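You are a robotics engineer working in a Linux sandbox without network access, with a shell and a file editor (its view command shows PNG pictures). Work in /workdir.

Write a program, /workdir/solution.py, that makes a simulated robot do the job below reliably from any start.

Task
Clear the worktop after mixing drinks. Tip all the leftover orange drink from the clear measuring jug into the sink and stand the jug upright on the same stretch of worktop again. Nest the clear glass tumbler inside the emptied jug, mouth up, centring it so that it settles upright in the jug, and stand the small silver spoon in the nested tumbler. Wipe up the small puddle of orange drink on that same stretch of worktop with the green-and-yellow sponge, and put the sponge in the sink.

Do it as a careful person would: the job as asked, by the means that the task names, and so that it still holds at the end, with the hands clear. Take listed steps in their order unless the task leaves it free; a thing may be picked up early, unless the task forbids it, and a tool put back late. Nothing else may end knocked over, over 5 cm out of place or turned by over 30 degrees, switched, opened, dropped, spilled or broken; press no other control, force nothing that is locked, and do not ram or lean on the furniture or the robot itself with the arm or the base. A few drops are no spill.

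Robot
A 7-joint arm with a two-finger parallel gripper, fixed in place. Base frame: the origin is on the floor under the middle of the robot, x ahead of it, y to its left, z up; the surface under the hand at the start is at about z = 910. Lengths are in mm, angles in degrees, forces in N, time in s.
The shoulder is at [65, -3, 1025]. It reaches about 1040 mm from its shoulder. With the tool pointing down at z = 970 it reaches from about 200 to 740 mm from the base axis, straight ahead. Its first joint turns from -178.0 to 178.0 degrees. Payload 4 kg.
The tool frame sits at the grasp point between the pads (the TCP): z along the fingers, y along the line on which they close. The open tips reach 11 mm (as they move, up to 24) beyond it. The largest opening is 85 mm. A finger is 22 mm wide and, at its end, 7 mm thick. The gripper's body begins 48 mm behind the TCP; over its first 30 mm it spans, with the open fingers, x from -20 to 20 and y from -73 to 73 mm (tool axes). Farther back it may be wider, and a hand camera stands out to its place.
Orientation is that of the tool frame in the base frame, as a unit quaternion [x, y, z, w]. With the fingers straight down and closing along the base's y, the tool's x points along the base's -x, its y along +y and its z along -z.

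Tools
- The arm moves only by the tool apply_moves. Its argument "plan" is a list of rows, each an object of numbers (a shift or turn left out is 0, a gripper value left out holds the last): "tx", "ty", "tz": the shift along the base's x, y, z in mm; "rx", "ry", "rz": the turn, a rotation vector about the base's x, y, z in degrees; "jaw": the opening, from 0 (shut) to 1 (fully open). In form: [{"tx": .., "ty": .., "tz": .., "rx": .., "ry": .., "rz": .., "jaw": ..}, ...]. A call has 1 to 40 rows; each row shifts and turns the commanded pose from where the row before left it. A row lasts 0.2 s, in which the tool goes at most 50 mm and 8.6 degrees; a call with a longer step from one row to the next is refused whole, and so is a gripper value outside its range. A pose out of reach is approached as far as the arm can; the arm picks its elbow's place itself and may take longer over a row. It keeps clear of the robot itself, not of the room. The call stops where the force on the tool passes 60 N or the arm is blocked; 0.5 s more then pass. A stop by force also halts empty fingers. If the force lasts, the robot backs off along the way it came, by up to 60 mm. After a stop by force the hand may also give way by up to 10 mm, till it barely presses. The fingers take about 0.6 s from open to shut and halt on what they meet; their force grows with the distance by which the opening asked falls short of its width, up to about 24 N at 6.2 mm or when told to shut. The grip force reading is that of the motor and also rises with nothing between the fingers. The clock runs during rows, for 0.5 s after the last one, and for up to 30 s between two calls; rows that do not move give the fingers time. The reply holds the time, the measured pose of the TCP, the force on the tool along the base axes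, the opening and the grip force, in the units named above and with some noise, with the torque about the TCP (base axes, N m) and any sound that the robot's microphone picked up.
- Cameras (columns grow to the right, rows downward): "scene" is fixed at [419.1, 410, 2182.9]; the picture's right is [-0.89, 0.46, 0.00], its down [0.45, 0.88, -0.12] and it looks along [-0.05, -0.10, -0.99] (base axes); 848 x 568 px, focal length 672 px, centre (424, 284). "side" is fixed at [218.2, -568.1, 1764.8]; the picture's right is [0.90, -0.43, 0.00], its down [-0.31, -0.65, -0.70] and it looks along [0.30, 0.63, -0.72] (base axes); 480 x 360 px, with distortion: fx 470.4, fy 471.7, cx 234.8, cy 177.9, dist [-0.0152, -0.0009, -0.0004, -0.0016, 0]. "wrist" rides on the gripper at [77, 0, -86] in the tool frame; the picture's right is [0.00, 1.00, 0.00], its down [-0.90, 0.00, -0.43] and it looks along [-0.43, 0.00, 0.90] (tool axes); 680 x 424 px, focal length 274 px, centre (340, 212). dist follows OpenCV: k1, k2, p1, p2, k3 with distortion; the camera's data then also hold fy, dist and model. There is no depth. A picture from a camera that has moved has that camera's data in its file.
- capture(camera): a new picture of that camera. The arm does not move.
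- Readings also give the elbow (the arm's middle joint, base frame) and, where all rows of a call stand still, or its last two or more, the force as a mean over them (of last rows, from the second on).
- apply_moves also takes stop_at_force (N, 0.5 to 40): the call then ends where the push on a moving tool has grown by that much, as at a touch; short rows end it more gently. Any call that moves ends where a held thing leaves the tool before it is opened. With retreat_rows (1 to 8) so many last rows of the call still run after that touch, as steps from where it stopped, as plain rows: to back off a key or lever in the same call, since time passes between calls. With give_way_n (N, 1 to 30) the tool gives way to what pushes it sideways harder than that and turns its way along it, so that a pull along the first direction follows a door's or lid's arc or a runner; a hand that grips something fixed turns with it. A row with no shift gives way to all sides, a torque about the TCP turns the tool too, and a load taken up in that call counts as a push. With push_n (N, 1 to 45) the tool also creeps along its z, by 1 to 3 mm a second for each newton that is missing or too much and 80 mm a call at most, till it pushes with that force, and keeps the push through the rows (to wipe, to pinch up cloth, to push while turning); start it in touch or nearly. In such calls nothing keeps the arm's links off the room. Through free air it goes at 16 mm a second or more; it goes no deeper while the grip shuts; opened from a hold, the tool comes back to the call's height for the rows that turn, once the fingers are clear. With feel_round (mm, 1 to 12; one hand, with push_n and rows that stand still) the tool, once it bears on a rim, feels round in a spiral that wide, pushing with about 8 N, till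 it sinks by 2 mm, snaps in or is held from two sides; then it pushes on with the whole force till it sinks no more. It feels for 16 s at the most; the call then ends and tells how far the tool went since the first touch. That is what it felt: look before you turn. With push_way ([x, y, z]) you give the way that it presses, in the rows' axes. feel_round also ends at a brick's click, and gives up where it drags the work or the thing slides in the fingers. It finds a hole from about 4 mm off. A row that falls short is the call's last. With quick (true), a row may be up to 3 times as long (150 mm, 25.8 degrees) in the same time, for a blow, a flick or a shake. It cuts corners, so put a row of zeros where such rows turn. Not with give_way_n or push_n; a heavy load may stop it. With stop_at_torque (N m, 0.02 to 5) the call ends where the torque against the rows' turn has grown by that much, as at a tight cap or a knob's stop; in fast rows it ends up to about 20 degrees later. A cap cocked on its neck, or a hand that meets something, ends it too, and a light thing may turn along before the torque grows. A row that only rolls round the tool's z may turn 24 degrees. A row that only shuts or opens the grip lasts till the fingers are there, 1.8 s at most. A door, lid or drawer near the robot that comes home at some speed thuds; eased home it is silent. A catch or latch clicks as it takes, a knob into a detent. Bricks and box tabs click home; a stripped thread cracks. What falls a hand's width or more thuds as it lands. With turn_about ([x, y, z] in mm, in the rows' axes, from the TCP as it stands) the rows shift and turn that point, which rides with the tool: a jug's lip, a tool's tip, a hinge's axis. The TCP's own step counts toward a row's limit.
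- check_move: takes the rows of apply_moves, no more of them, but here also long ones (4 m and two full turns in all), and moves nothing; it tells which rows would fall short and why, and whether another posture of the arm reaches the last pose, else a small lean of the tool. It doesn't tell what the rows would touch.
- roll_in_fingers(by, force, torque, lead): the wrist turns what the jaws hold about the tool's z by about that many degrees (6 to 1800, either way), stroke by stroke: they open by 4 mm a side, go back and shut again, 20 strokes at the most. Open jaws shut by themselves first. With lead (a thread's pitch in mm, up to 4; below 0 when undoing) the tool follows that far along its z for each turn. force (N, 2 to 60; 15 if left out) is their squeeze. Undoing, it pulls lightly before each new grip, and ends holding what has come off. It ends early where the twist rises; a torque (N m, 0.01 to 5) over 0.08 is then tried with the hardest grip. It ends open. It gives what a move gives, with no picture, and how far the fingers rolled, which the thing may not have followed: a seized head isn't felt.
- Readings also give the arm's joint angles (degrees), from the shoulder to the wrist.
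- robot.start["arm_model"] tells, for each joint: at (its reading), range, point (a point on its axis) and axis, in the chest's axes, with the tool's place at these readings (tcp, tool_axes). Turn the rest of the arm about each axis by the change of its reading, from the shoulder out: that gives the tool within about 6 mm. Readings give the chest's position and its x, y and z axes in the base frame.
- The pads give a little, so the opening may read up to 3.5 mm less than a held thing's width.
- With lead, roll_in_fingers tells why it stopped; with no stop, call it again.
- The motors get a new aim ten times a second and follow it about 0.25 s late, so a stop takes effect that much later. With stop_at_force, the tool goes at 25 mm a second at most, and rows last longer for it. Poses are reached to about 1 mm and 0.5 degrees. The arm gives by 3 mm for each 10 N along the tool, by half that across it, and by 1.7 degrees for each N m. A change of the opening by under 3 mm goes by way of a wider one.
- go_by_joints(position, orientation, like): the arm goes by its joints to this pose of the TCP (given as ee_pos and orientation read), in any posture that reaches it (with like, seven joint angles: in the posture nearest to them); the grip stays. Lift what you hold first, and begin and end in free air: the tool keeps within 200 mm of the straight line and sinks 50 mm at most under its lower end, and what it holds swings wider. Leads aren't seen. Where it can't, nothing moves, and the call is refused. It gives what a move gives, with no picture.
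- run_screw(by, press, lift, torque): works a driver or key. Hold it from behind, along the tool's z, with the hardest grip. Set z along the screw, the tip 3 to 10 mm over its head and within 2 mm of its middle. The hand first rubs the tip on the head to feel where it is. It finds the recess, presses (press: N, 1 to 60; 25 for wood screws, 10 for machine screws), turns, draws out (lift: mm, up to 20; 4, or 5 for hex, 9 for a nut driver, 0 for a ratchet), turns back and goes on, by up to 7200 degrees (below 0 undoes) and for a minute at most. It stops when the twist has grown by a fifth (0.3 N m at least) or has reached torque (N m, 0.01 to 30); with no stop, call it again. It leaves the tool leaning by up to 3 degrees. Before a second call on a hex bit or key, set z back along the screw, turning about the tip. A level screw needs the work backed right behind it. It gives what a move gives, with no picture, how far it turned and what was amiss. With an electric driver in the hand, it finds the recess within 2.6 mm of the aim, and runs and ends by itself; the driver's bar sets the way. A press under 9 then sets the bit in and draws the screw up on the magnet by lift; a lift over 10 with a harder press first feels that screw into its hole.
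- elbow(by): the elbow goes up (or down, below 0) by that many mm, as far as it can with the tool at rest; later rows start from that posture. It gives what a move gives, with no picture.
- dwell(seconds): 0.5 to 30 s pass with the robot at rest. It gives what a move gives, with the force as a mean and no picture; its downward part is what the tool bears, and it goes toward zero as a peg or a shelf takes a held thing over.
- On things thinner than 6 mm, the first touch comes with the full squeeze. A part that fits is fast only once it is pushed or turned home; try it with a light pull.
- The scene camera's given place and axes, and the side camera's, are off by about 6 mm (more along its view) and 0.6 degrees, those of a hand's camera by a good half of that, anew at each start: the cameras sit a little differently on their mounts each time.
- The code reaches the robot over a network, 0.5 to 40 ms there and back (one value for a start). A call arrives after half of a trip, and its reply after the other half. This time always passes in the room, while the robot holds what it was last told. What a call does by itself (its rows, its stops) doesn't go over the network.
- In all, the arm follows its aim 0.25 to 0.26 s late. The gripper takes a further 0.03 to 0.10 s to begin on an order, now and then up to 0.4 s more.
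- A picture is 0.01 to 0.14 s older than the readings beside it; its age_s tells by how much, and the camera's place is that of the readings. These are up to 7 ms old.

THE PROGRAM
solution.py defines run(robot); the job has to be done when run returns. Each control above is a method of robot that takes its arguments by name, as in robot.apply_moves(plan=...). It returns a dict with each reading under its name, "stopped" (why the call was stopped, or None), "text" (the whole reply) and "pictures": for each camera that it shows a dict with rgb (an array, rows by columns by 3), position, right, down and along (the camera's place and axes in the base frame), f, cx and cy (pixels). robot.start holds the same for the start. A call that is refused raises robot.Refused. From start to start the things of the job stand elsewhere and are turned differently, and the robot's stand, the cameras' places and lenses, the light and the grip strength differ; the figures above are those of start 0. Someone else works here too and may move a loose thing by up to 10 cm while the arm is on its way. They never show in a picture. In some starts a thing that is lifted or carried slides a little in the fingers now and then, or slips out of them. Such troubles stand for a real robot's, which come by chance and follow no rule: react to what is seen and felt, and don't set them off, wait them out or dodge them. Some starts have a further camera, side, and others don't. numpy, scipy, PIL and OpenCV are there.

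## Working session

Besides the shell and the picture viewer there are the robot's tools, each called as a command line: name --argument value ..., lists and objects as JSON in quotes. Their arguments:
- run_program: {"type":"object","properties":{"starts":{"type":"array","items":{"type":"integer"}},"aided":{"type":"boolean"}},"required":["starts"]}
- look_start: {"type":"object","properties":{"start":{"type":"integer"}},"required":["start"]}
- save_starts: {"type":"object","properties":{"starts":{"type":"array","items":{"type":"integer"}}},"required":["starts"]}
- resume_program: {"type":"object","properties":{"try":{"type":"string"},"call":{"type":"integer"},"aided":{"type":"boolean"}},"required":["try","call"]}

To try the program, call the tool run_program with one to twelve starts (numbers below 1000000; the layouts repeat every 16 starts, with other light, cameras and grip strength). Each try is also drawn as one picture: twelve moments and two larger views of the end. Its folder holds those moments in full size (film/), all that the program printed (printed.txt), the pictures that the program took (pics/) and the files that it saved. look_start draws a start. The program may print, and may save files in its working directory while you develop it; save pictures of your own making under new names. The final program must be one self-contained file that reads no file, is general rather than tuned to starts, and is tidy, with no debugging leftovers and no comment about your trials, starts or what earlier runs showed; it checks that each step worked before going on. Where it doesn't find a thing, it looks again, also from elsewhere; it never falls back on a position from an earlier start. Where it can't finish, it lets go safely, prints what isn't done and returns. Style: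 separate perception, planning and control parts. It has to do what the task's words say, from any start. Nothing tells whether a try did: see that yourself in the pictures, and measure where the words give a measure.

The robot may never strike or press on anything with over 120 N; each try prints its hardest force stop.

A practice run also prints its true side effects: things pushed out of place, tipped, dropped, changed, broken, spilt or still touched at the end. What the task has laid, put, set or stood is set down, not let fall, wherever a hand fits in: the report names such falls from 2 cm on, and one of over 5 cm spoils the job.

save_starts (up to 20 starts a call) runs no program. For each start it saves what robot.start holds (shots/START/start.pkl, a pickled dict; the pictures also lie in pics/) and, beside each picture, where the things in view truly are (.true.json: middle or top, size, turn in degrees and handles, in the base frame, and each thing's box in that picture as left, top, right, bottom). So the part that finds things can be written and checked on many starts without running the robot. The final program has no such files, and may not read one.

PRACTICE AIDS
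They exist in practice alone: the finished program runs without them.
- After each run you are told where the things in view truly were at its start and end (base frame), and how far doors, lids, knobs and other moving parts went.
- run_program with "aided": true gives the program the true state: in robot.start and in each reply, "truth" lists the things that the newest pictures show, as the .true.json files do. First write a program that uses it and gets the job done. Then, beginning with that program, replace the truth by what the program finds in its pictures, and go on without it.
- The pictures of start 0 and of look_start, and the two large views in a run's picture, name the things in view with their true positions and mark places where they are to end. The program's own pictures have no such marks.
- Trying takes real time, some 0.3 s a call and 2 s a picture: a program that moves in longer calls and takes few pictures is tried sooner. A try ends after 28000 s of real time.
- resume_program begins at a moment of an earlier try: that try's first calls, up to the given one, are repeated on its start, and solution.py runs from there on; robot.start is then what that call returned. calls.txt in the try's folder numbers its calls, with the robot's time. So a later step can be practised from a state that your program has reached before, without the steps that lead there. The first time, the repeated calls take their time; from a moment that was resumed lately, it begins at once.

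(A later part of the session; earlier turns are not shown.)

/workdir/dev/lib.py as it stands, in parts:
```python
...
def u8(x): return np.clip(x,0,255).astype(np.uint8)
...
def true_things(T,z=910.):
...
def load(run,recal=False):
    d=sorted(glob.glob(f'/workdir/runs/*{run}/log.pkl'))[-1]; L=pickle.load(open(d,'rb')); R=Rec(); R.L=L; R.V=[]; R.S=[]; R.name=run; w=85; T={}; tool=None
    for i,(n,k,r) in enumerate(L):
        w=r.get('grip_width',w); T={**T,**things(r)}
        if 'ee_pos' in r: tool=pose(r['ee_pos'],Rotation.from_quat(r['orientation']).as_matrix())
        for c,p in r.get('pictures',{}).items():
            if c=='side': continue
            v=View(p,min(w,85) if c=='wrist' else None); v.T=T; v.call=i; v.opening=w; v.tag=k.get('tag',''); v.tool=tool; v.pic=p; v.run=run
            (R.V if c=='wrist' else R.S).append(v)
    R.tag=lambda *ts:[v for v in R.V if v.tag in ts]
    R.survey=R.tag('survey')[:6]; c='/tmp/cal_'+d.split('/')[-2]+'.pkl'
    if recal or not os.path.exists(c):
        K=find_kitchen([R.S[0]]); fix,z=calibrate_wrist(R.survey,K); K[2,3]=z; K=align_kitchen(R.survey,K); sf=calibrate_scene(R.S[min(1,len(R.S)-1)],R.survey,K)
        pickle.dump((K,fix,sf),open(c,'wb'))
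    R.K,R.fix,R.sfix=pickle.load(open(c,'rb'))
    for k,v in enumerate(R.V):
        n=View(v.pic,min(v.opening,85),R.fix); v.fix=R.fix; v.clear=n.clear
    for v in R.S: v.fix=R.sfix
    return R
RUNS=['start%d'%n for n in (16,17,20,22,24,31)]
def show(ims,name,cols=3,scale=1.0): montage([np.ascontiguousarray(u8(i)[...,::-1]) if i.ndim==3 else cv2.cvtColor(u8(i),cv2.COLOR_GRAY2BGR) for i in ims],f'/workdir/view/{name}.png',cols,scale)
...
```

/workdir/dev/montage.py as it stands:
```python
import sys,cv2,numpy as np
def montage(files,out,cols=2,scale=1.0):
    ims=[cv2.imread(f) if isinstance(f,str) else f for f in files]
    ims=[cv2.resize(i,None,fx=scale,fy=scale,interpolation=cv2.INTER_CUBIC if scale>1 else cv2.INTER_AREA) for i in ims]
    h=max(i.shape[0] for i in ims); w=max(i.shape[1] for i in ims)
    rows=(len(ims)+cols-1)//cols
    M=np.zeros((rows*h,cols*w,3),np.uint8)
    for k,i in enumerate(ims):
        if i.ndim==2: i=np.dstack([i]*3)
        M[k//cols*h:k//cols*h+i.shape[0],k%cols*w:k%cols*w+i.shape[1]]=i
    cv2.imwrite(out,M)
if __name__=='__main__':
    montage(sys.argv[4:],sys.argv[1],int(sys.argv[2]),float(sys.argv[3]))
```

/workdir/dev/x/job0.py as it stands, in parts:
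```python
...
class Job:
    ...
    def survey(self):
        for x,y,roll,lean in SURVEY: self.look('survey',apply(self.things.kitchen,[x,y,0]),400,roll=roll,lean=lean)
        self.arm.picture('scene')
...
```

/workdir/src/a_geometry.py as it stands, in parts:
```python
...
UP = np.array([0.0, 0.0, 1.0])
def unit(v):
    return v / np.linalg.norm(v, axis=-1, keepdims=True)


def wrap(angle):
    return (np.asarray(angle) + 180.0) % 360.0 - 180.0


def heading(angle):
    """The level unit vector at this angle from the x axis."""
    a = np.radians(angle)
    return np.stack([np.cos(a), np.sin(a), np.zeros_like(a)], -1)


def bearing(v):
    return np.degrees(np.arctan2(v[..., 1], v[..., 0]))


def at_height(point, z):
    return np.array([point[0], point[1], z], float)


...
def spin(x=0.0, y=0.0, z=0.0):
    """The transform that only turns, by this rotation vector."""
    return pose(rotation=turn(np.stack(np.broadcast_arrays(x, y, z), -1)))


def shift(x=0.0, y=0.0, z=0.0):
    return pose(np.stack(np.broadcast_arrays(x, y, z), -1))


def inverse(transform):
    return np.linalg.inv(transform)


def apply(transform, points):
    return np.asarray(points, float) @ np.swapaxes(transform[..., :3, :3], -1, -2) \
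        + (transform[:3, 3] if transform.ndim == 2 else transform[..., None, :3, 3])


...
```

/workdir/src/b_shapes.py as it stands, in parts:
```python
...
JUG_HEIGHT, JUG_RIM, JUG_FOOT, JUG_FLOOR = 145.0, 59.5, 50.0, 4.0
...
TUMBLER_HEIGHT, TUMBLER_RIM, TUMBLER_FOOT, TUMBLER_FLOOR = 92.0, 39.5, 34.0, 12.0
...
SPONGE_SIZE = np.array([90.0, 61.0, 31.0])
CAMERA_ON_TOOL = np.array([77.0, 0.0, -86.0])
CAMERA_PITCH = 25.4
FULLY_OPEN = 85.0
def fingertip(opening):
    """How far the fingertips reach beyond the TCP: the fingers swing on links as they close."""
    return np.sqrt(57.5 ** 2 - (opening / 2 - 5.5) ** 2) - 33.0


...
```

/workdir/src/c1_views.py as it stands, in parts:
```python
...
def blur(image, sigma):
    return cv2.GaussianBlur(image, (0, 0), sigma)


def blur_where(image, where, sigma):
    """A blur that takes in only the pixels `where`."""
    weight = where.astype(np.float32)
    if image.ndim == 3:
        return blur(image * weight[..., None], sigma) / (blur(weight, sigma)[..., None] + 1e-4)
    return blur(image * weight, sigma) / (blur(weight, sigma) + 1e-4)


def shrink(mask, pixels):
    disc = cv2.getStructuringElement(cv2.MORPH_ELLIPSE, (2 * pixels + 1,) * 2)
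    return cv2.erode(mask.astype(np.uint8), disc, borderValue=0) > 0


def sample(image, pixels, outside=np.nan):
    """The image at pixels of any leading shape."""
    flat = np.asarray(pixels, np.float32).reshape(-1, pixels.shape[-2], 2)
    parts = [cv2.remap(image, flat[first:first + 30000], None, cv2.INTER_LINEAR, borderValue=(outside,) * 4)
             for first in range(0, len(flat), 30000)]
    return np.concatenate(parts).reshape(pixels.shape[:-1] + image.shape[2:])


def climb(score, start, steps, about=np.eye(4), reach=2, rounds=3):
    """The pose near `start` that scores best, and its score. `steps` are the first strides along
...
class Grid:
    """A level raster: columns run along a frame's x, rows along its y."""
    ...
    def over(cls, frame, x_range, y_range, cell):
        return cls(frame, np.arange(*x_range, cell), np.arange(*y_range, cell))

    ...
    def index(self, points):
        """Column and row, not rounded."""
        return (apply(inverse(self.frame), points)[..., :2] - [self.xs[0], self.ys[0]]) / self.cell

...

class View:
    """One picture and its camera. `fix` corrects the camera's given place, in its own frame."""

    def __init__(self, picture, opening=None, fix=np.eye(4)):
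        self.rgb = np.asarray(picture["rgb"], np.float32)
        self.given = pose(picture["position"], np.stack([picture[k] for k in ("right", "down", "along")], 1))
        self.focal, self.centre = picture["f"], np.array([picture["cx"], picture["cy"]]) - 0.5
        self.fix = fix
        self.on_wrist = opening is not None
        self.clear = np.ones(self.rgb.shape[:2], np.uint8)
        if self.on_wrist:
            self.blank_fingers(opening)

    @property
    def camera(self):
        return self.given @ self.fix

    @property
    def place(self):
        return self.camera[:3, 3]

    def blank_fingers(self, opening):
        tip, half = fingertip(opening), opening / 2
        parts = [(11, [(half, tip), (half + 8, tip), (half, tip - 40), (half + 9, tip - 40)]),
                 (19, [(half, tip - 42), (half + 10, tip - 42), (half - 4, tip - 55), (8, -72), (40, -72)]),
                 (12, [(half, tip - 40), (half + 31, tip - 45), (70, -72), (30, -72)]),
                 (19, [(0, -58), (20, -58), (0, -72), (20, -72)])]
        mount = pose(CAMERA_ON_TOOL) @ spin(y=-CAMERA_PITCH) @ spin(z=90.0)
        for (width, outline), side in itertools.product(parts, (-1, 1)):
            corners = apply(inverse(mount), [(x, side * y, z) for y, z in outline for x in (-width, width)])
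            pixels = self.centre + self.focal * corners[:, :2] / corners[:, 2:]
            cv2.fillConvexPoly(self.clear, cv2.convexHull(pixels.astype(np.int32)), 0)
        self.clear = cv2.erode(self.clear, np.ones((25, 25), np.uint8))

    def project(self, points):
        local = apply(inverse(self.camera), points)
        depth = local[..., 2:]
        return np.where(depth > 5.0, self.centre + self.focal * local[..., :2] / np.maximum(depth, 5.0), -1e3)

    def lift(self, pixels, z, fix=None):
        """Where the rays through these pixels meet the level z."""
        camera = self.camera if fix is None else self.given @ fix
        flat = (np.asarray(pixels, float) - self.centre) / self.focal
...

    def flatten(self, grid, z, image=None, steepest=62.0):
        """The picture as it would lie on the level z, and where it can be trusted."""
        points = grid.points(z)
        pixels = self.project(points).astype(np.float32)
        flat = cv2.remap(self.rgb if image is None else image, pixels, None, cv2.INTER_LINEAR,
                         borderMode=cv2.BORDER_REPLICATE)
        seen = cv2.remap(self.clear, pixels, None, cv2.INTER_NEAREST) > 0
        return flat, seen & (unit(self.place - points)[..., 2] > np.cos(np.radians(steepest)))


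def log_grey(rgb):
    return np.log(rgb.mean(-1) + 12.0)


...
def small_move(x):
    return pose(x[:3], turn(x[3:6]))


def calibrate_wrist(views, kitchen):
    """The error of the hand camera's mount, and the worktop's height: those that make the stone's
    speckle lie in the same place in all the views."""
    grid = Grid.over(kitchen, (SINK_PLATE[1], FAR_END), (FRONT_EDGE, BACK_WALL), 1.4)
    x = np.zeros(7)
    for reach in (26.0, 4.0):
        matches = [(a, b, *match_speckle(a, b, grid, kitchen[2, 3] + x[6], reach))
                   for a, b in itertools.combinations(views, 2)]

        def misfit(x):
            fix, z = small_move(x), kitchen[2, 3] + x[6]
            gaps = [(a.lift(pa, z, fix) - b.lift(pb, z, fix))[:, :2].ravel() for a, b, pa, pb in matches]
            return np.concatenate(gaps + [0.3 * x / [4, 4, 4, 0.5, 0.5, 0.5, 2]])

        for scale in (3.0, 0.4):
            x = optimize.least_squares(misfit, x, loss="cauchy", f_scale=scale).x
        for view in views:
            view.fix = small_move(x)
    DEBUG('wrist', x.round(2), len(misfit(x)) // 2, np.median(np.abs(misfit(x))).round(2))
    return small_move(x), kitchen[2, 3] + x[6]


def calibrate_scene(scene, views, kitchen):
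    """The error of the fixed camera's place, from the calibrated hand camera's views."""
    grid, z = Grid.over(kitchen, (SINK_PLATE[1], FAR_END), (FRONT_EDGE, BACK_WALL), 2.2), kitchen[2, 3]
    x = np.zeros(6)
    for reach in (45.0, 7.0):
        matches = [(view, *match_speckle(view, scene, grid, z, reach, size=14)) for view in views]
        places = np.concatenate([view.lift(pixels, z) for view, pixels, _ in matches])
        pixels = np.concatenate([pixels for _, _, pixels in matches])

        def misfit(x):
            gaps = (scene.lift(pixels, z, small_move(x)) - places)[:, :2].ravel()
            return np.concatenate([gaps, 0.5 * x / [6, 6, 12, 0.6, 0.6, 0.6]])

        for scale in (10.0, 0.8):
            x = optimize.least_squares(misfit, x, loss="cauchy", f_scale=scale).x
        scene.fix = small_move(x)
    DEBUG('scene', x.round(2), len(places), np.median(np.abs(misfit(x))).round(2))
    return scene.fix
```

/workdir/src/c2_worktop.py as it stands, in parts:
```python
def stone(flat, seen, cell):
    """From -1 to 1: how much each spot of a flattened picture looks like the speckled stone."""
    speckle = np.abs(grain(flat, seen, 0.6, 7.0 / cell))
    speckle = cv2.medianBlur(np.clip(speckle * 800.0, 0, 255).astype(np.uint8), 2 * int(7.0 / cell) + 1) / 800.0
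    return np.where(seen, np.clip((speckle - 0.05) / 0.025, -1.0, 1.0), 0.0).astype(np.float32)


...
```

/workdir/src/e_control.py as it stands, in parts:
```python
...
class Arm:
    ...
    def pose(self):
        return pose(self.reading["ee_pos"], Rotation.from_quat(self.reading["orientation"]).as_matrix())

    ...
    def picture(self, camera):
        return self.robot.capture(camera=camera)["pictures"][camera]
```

View /workdir/view/a.png

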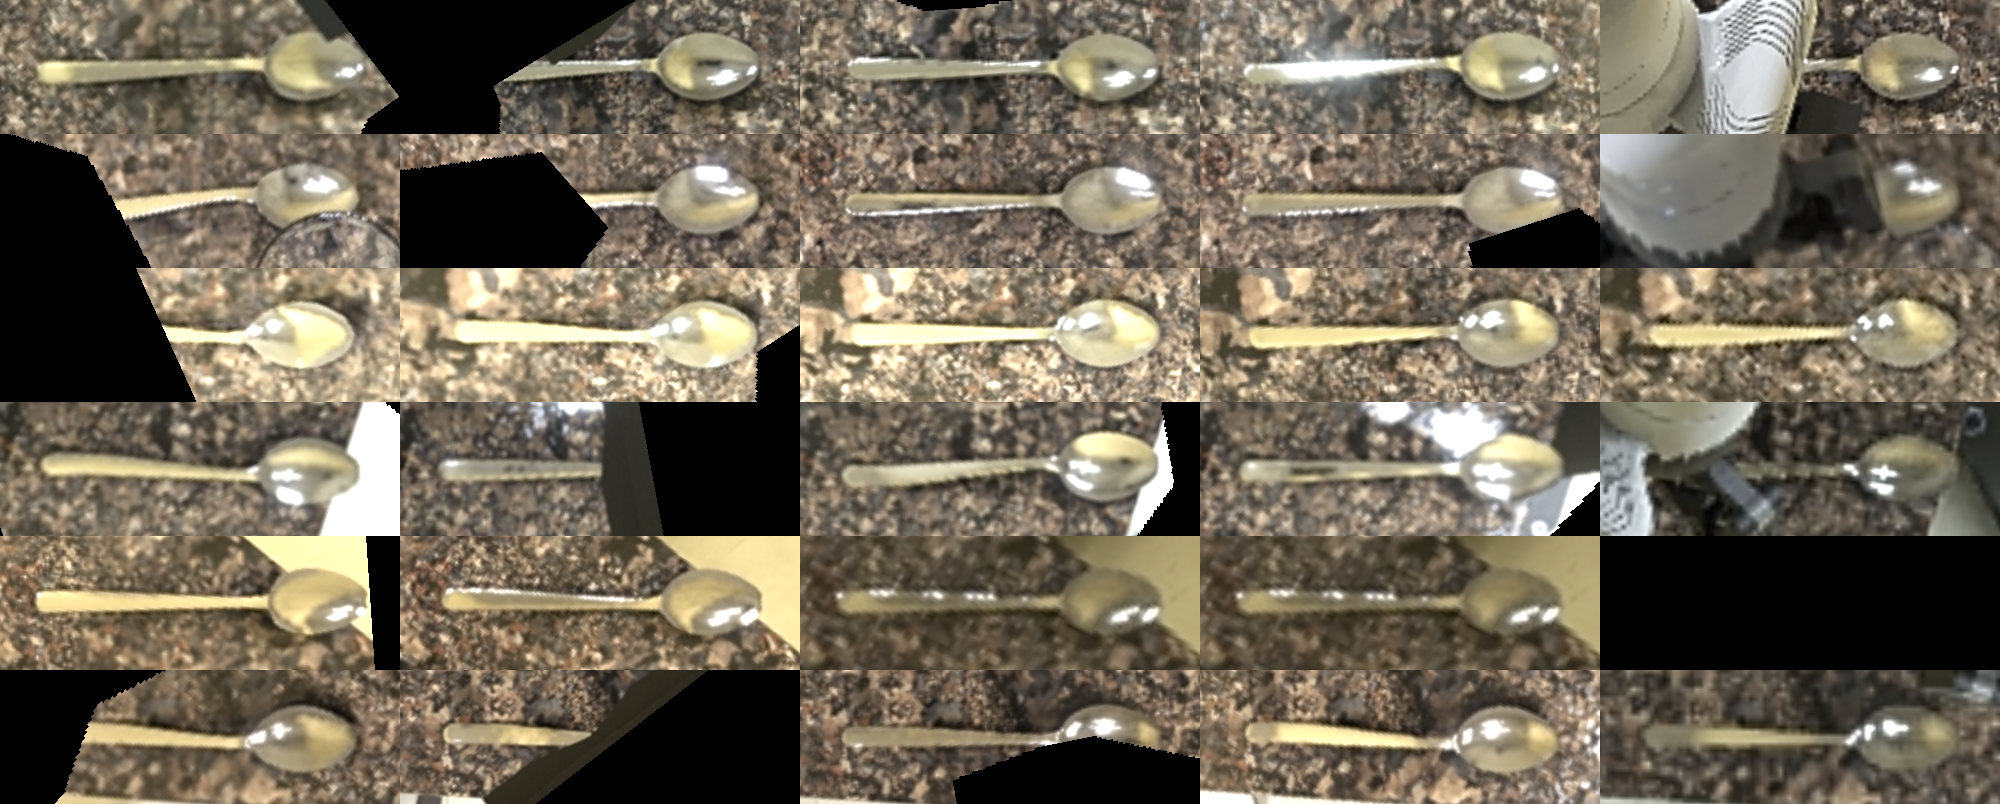

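```bash
cd /workdir && python3 - <<'E'
p='/workdir/src/c1_views.py'; s=open(p).read()
a=s.index('class View:'); b=s.index('    def project(self, points):')
s=s[:a]+'''class View:
    """One picture and its camera. `fix` corrects the camera's given place, in its own frame.
    The hand camera's views are told the gripper's opening, and leave the fingers out."""

    def __init__(self, picture, opening=None, fix=np.eye(4)):
        self.rgb = np.asarray(picture["rgb"], np.float32)
        self.given = pose(picture["position"], np.stack([picture[k] for k in ("right", "down", "along")], 1))
        self.focal, self.centre = picture["f"], np.array([picture["cx"], picture["cy"]]) - 0.5
        self.opening = opening
        self.correct(fix)

    def correct(self, fix):
        self.fix, self.camera = fix, self.given @ fix
        self.clear = np.ones(self.rgb.shape[:2], np.uint8)
        if self.opening is not None:
            tip, half = fingertip(min(self.opening, FULLY_OPEN)), self.opening / 2
            parts = [(11, [(half, tip), (half + 8, tip), (half, tip - 40), (half + 9, tip - 40)]),
                     (19, [(half, tip - 42), (half + 10, tip - 42), (half - 4, tip - 55), (8, -72), (40, -72)]),
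                     (12, [(half, tip - 40), (half + 31, tip - 45), (70, -72), (30, -72)]),
                     (19, [(0, -58), (20, -58), (0, -72), (20, -72)])]
            tool = self.given @ inverse(pose(CAMERA_ON_TOOL) @ spin(y=-CAMERA_PITCH) @ spin(z=90.0))
            for (width, outline), side in itertools.product(parts, (-1, 1)):
                self.hide(apply(tool, [(x, side * y, z) for y, z in outline for x in (-width, width)]))

    def hide(self, corners, margin=9):
        """Leaves out the part of the picture that a convex body covers."""
        hull = cv2.convexHull(self.project(corners).astype(np.int32))
        cv2.fillConvexPoly(self.clear, hull, 0)
        cv2.polylines(self.clear, [hull], True, 0, 2 * margin)

    @property
    def place(self):
        return self.camera[:3, 3]

'''+s[b:]
a=s.index('    def flatten('); b=s.index('def log_grey')
s=s[:a]+'''    def flatten(self, grid, z, steepest=62.0):
        """The picture as it would lie on the level z, and where it can be trusted."""
        points = grid.points(z)
        pixels = self.project(points).astype(np.float32)
        pixels_per_cell = grid.cell * self.focal / max(self.place[2] - z, 80.0)
        image = blur(self.rgb, 0.35 * pixels_per_cell) if pixels_per_cell > 1.5 else self.rgb
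        flat = cv2.remap(image, pixels, None, cv2.INTER_LINEAR, borderMode=cv2.BORDER_REPLICATE)
        seen = cv2.remap(self.clear, pixels, None, cv2.INTER_NEAREST) > 0
        return flat, seen & (unit(self.place - points)[..., 2] > np.cos(np.radians(steepest)))


'''+s[b:]
s=s.replace('view.fix = small_move(x)','view.correct(small_move(x))').replace('scene.fix = small_move(x)','scene.correct(small_move(x))')
open(p,'w').write(s)
p='/workdir/dev/lib.py'; s=open(p).read()
s=s.replace('''    for k,v in enumerate(R.V):
        n=View(v.pic,min(v.opening,85),R.fix); v.fix=R.fix; v.clear=n.clear
    for v in R.S: v.fix=R.sfix''','''    for v in R.V: v.correct(R.fix)
    for v in R.S: v.correct(R.sfix)''').replace("v.call=i; v.opening=w; v.tag","v.call=i; v.tag")
open(p,'w').write(s)
E
cat > dev/p3.py <<'E'
from lib import *
ims=[]
for r in RUNS:
    R=load(r)
    for v in (R.survey[0],R.tag('lifted jug')[0]):
        im=u8(v.rgb*1.5); e=cv2.morphologyEx(v.clear,cv2.MORPH_GRADIENT,np.ones((2,2)))>0; im[e]=(0,255,255); ims.append(im[200:])
show(ims,'a',4,0.7)
# jug outline
A=np.arange(-180,180,2.); rr=np.arange(50,80,0.25); acc=0
for r in RUNS:
    R=load(r); P=true_things(R.survey[-1].T).jug; pts=apply(P,(rr[:,None,None]*heading(A)+145*UP).reshape(-1,3)).reshape(len(rr),len(A),3); pts[...,2]+=R.K[2,3]-910
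    for v in R.survey:
        px=v.project(pts); l=sample(log_grey(v.rgb),px); ok=sample(v.clear.astype(np.float32),px)>0.99; l=np.nan_to_num(l); l=(blur(l,1)-blur(l,8))*shrink(ok,10); acc=acc+l
acc=acc+acc[:,::-1]; print([(a,rr[np.argmax(acc[:,k])]) for k,a in enumerate(A) if a>=0 and (a<70 and a%4==0 or a%20==0)])
E
python3 dev/p3.py | sed 's/np.float64//g'
```

```text
[((0.0), (71.25)), ((4.0), (70.0)), ((8.0), (67.5)), ((12.0), (65.25)), ((16.0), (63.5)), ((20.0), (62.25)), ((24.0), (61.0)), ((28.0), (60.25)), ((32.0), (59.75)), ((36.0), (59.75)), ((40.0), (59.5)), ((44.0), (59.25)), ((48.0), (59.5)), ((52.0), (59.5)), ((56.0), (59.25)), ((60.0), (59.25)), ((64.0), (59.0)), ((68.0), (59.0)), ((80.0), (58.75)), ((100.0), (58.75)), ((120.0), (58.75)), ((140.0), (57.0)), ((160.0), (50.0))]
```

View /workdir/view/a.png

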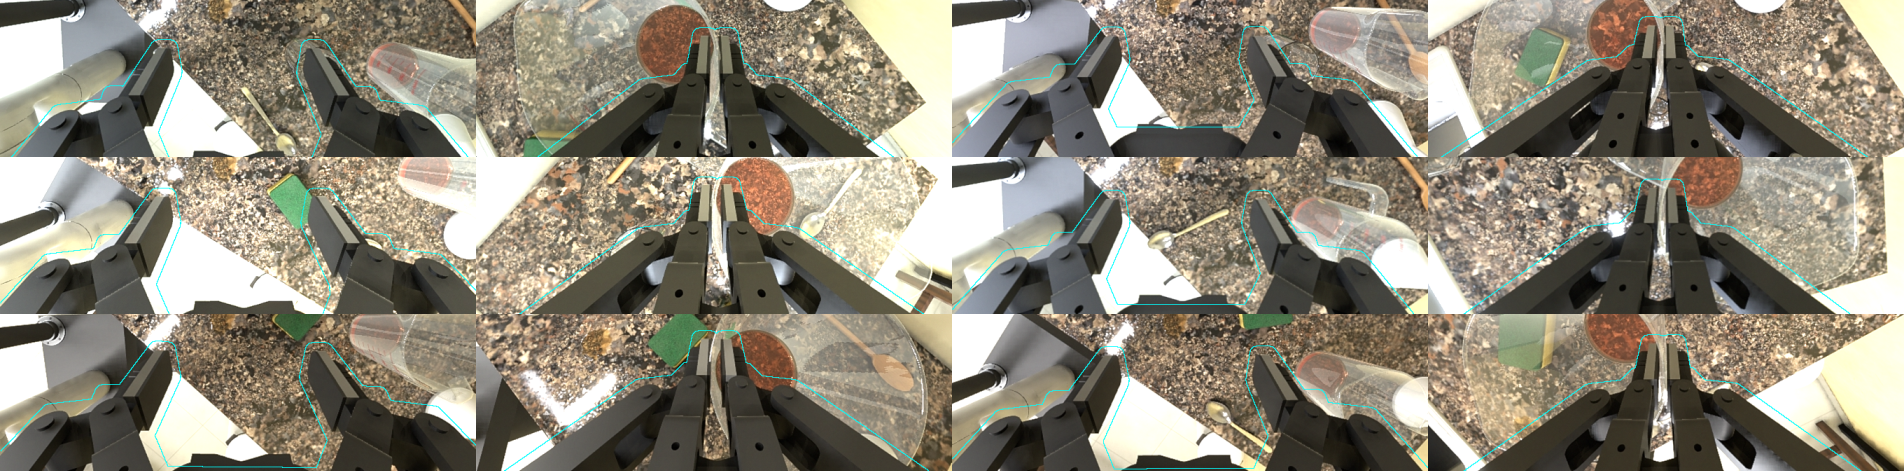

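```bash
cd /workdir && sed -i 's|(19, \[(0, -58), (20, -58), (0, -72), (20, -72)\])|(21, [(0, -50), (20, -50), (0, -72), (20, -72)])|' src/c1_views.py && cat > src/c3_outlines.py <<'E'


def lines(flat, seen, cell):
    """Thin bright lines: their strength, and its parts along twice their direction."""
    grey = blur_where(log_grey(flat), seen, 1.1 / cell)
    xx, xy, yy = (-cv2.Sobel(grey, cv2.CV_32F, *order, ksize=3) for order in ((2, 0), (1, 1), (0, 2)))
    return levelled(np.dstack([0.5 * (xx + yy), xx - yy, 2 * xy]), seen, cell, 0.02)


def edges(image, seen, cell):
    """Steps up to something brighter."""
    smooth = blur_where(image, seen, 1.1 / cell)
    return levelled(np.dstack([cv2.Sobel(smooth, cv2.CV_32F, *order, ksize=3) for order in ((1, 0), (0, 1))]),
                    seen, cell, 0.1)


def levelled(cue, seen, cell, floor):
    """Evens a cue out, so that glare counts no more than a faint but clear line."""
    power = (cue ** 2).sum(-1)
    scale = np.sqrt(0.5 * power + 0.5 * blur_where(power, seen, 5.0 / cell) + floor ** 2)
    return cue * (shrink(seen, 2) / scale)[..., None]


def greenness(flat):
    return np.log(flat[..., 1] + 8.0) - np.log(np.maximum(flat[..., 0], flat[..., 2]) + 8.0)


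@dataclass
class Outline:
    """A closed curve on a thing, anticlockwise, and the cue by which it shows in a flattened view."""
    points: np.ndarray
    cue: callable
    yaws: np.ndarray

    def weights(self, poses):
        """What the cue's channels should be at each point."""
        along = unit(np.roll(self.points, -1, 0) - np.roll(self.points, 1, 0)) @ np.swapaxes(poses[..., :3, :3], -1, -2)
        x, y = -along[..., 1], along[..., 0]
        return np.stack([x, y], -1), np.stack([1.0 + 0 * x, x * x - y * y, 2 * x * y], -1) / 1.12


def resampled(corners, spacing=2.0):
    corners = np.concatenate([corners, corners[:1]])
    run = np.concatenate([[0.0], np.cumsum(np.linalg.norm(np.diff(corners, axis=0), axis=1))])
    marks = np.linspace(0.0, run[-1], int(run[-1] / spacing), endpoint=False)
    return np.column_stack([np.interp(marks, run, column) for column in corners.T])


def mirrored(half):
    half = np.array(half, float)
    return resampled(np.concatenate([half, half[::-1][1:-1] * [1, -1, 1]]))


def rim(height, angles, radii):
    around = np.arange(0.0, 181.0, 2.0)
    return mirrored(np.interp(around, angles, radii)[:, None] * heading(around) + height * UP)


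OUTLINES = {
    "jug": Outline(rim(JUG_HEIGHT - 0.5, [0, 4, 8, 12, 16, 20, 24, 28, 36, 45],
                       [70.7, 69.4, 66.9, 64.7, 62.9, 61.6, 60.5, 59.7, 59.1, 58.8]),
                   lines, np.arange(0.0, 360.0, 12.0)),
    "tumbler": Outline(rim(TUMBLER_HEIGHT - 0.5, [0], [38.4]), lambda *flat: -lines(*flat), np.zeros(1)),
    "spoon": Outline(mirrored([(94.5, 0, 13), (93, 6, 13), (88, 12, 13), (80, 16.5, 13), (71, 19, 13), (62, 19.7, 13),
                               (53, 18.5, 13), (45, 15, 13), (39, 9.5, 13), (35, 4.5, 13), (27, 3.5, 13.5),
                               (0, 3.8, 11.5), (-26, 4.6, 7.5), (-57, 5.6, 4), (-89, 6, 2), (-93, 4, 2), (-94.5, 0, 2)]),
                     lambda flat, *rest: edges(np.log(flat[..., 1] + 12.0) + 1.5 * greenness(flat), *rest),
                     np.arange(0.0, 360.0, 3.0)),
    "sponge": Outline(mirrored(np.array([(1, 0, 1), (1, 0.85, 1), (0.9, 1, 1), (-0.9, 1, 1), (-1, 0.85, 1), (-1, 0, 1)])
                               * SPONGE_SIZE * [0.5, 0.5, 1.0]),
                      lambda flat, *rest: edges(np.clip(greenness(flat), 0.05, 0.4) * 2.0, *rest),
                      np.arange(0.0, 180.0, 6.0))}


class Search:
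    """Matches an outline to some views, within `half` of a point. Its score for a pose tells by how
    many standard deviations the match is better than chance."""

    def __init__(self, outline, views, centre, half, level):
        self.outline, self.views, self.level = outline, views, level
        self.radius = np.linalg.norm(outline.points[:, :2], axis=1).max()
        self.grid, self.z = Grid.around(centre, half + self.radius, 1.2), level + outline.points[:, 2].mean()
        self.layers = []
        for view in views:
            flat, seen = view.flatten(self.grid, self.z)
            self.layers.append((outline.cue(flat, seen, self.grid.cell), shrink(seen, 2).astype(np.float32)))
        self.kind = self.layers[0][0].shape[-1] - 2

    def matches(self, poses):
        """For each pose, view and point: how well the point matches, and whether it is seen."""
        points, weights = apply(poses, self.outline.points), self.outline.weights(poses)[self.kind]
        for view, (cue, seen) in zip(self.views, self.layers):
            rays = points - view.place
            cells = self.grid.index(view.place + rays * (self.z - view.place[2]) / np.minimum(rays[..., 2:], -1.0))
            yield (sample(cue, cells, 0.0) * weights).sum(-1), sample(seen, cells, 0.0)

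    def score(self, poses):
        match, seen = np.sum([(match.sum(-1), seen.sum(-1)) for match, seen in self.matches(poses)], 0)
        return match / np.sqrt(0.5 * (seen + 0.3 * len(self.outline.points)))

    def candidates(self, count):
        """The best few poses on the level, apart from one another, from a sweep over the whole raster."""
        cell, points = self.grid.cell, self.outline.points
        side = int(self.radius / cell) + 1
        cue = sum(cue for cue, _ in self.layers) / np.sqrt(sum(seen for _, seen in self.layers) + 0.3)[..., None]
        maps = []
        for turned in spin(z=self.outline.yaws):
            kernel = np.zeros((2 * side + 1, 2 * side + 1, cue.shape[-1]), np.float32)
            columns, rows = np.rint(apply(turned, points)[:, :2] / cell + side).astype(int).T
            kernel[rows, columns] = self.outline.weights(turned)[self.kind]
            maps.append(cv2.matchTemplate(cue, kernel, cv2.TM_CCORR))
        best, yaws, found = np.max(maps, 0), self.outline.yaws[np.argmax(maps, 0)], []
        for _ in range(count):
            row, column = np.unravel_index(np.argmax(best), best.shape)
            found.append(pose(self.grid.place(column + side, row + side, self.level)) @ spin(z=yaws[row, column]))
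            cv2.circle(best, (int(column), int(row)), 10, -1e9, -1)
        return found

    def results(self, count=5):
        """Poses and their scores, the best first."""
        twist = 360.0 / len(self.outline.yaws) / 3.0 if len(self.outline.yaws) > 1 else 0.0
        return sorted((climb(self.score, start, [1.2, 1.2, 0, 0, 0, twist]) for start in self.candidates(count)),
                      key=lambda result: -result[1])
E
cat >> dev/lib.py <<'E'
def truth(v,name):
    n={'jug':'measuring jug'}.get(name,name); t=v.T[n]; c=np.array(t['centre'],float)
    if name=='sponge':
        k=np.array(t['corners']); e=max([k[1]-k[0],k[2]-k[1]],key=lambda a:np.hypot(*a[:2])); return pose(at_height(c,910))@spin(z=bearing(e))
    p=pose(at_height(c,910))@spin(z=t.get('yaw',0))
    return p@spin(z=180)@shift(14.6) if name=='jug' else p
def err(p,t,name):
    e=inverse(t)@p; a=bearing(e[:3,0]); a=0 if name=='tumbler' else wrap(2*a)/2 if name=='sponge' else a
    return '(%.1f %.1f %.1f°)'%(e[0,3],e[1,3],a)
E
cat > dev/p4.py <<'E'
from lib import *
for r in RUNS:
    R=load(r)
    for n in OUTLINES:
        t=time.time(); S=Search(OUTLINES[n],R.survey,apply(R.K,[640,0,0]),380,R.K[2,3]); res=S.results(6); tr=truth(R.survey[-1],n)
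        far=[(s,p) for p,s in res if np.linalg.norm(p[:2,3]-res[0][0][:2,3])>25]
        print(r,n,err(res[0][0],tr,n),'score %.1f'%res[0][1],'next',[('%.1f'%s,apply(inverse(R.K),p[:3,3])[:2].round().tolist()) for s,p in far[:2]],'t%.1f'%(time.time()-t))
E
python3 dev/p4.py
```

```text
start16 jug (-0.1 0.2 0.9°) score 38.7 next [('8.5', [599.0, -13.0]), ('7.7', [740.0, 49.0])] t4.0
start16 tumbler (-0.5 -0.8 0.0°) score 24.0 next [('6.5', [864.0, -212.0]), ('6.2', [530.0, 77.0])] t0.6
start16 spoon (-0.5 0.2 -0.2°) score 39.2 next [('30.5', [744.0, 205.0]), ('26.6', [729.0, 205.0])] t5.0
start16 sponge (0.3 -0.3 -0.1°) score 25.5 next [] t1.7
start17 jug (0.1 0.3 -1.2°) score 39.7 next [('7.6', [621.0, 103.0]), ('7.6', [620.0, 57.0])] t3.9
start17 tumbler (-0.3 -0.3 0.0°) score 24.3 next [('6.1', [373.0, -19.0]), ('6.0', [586.0, -171.0])] t0.6
start17 spoon (-0.1 0.4 -0.8°) score 44.0 next [('16.8', [590.0, 205.0]), ('16.8', [692.0, 205.0])] t5.1
start17 sponge (-0.7 -0.7 0.4°) score 24.2 next [] t1.6
start20 jug (-1.0 -0.3 -0.0°) score 34.5 next [('8.2', [627.0, 41.0]), ('8.0', [409.0, 83.0])] t3.4
start20 tumbler (-0.7 -1.1 0.0°) score 24.6 next [('6.9', [807.0, -373.0]), ('6.4', [335.0, -2.0])] t0.6
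start20 spoon (-0.4 -0.6 -0.2°) score 44.9 next [('24.6', [617.0, 203.0]), ('24.2', [642.0, 205.0])] t4.5
start20 sponge (-0.8 -1.1 -0.8°) score 27.6 next [] t1.6
start22 jug (1.1 0.5 -1.2°) score 37.5 next [('7.6', [805.0, -19.0]), ('7.5', [773.0, -164.0])] t3.6
start22 tumbler (1.4 -0.4 0.0°) score 23.3 next [('6.1', [866.0, -213.0]), ('6.0', [856.0, 107.0])] t0.6
start22 spoon (-479.8 77.8 104.9°) score 30.1 next [('25.3', [645.0, 205.0]), ('23.2', [688.0, 205.0])] t4.6
start22 sponge (-5.7 -2.1 -0.3°) score 25.2 next [] t1.6
start24 jug (0.1 0.5 0.6°) score 42.2 next [('8.8', [611.0, 13.0]), ('8.5', [577.0, -67.0])] t3.8
start24 tumbler (-0.1 0.0 0.0°) score 23.2 next [('6.8', [856.0, 67.0]), ('6.8', [448.0, 72.0])] t0.7
start24 spoon (-390.4 281.6 35.9°) score 27.1 next [('20.9', [775.0, 208.0]), ('20.7', [594.0, 204.0])] t4.9
start24 sponge (-0.1 0.2 -0.2°) score 34.5 next [] t1.6
start31 jug (0.6 0.9 0.8°) score 36.7 next [('8.3', [665.0, 36.0]), ('8.1', [600.0, -19.0])] t3.4
start31 tumbler (0.9 0.3 0.0°) score 23.0 next [('6.9', [674.0, 58.0]), ('6.6', [629.0, 95.0])] t0.5
start31 spoon (-1.6 0.7 -0.0°) score 35.7 next [('30.8', [745.0, 205.0]), ('26.2', [730.0, 206.0])] t4.6
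start31 sponge (-0.3 0.8 -1.1°) score 36.6 next [] t1.6
```

```bash
cd /workdir && cat > dev/p5.py <<'E'
from lib import *
ims=[]
for r in RUNS:
    R=load(r); g=Grid.over(R.K,(250,1020),(-330,320),1.5); L=[v.flatten(g,R.K[2,3]+6) for v in R.survey]
    a=[];b=[];c=[]
    for f,s in L:
        lg=np.log(blur(f,1.2)+8); st=s&(stone(f,s,1.5)>0.5); lg=lg-np.median(lg[st],0)
        a.append(np.where(s,lg[...,0]-lg[...,1],np.nan)); b.append(np.where(s,0.5*(lg[...,0]+lg[...,1])-lg[...,2],np.nan)); c.append(np.where(s,lg.mean(-1),np.nan))
    import warnings; warnings.simplefilter('ignore')
    m=lambda x:np.nan_to_num(np.nanmedian(x,0))[::-1]
    if r in ('start16','start20','start22','start31'): ims+=[128+400*m(a),128+400*m(b),128+100*m(c)]
show(ims,'a',3,1.0)
E
python3 dev/p5.py
```

```text
(no output)
```

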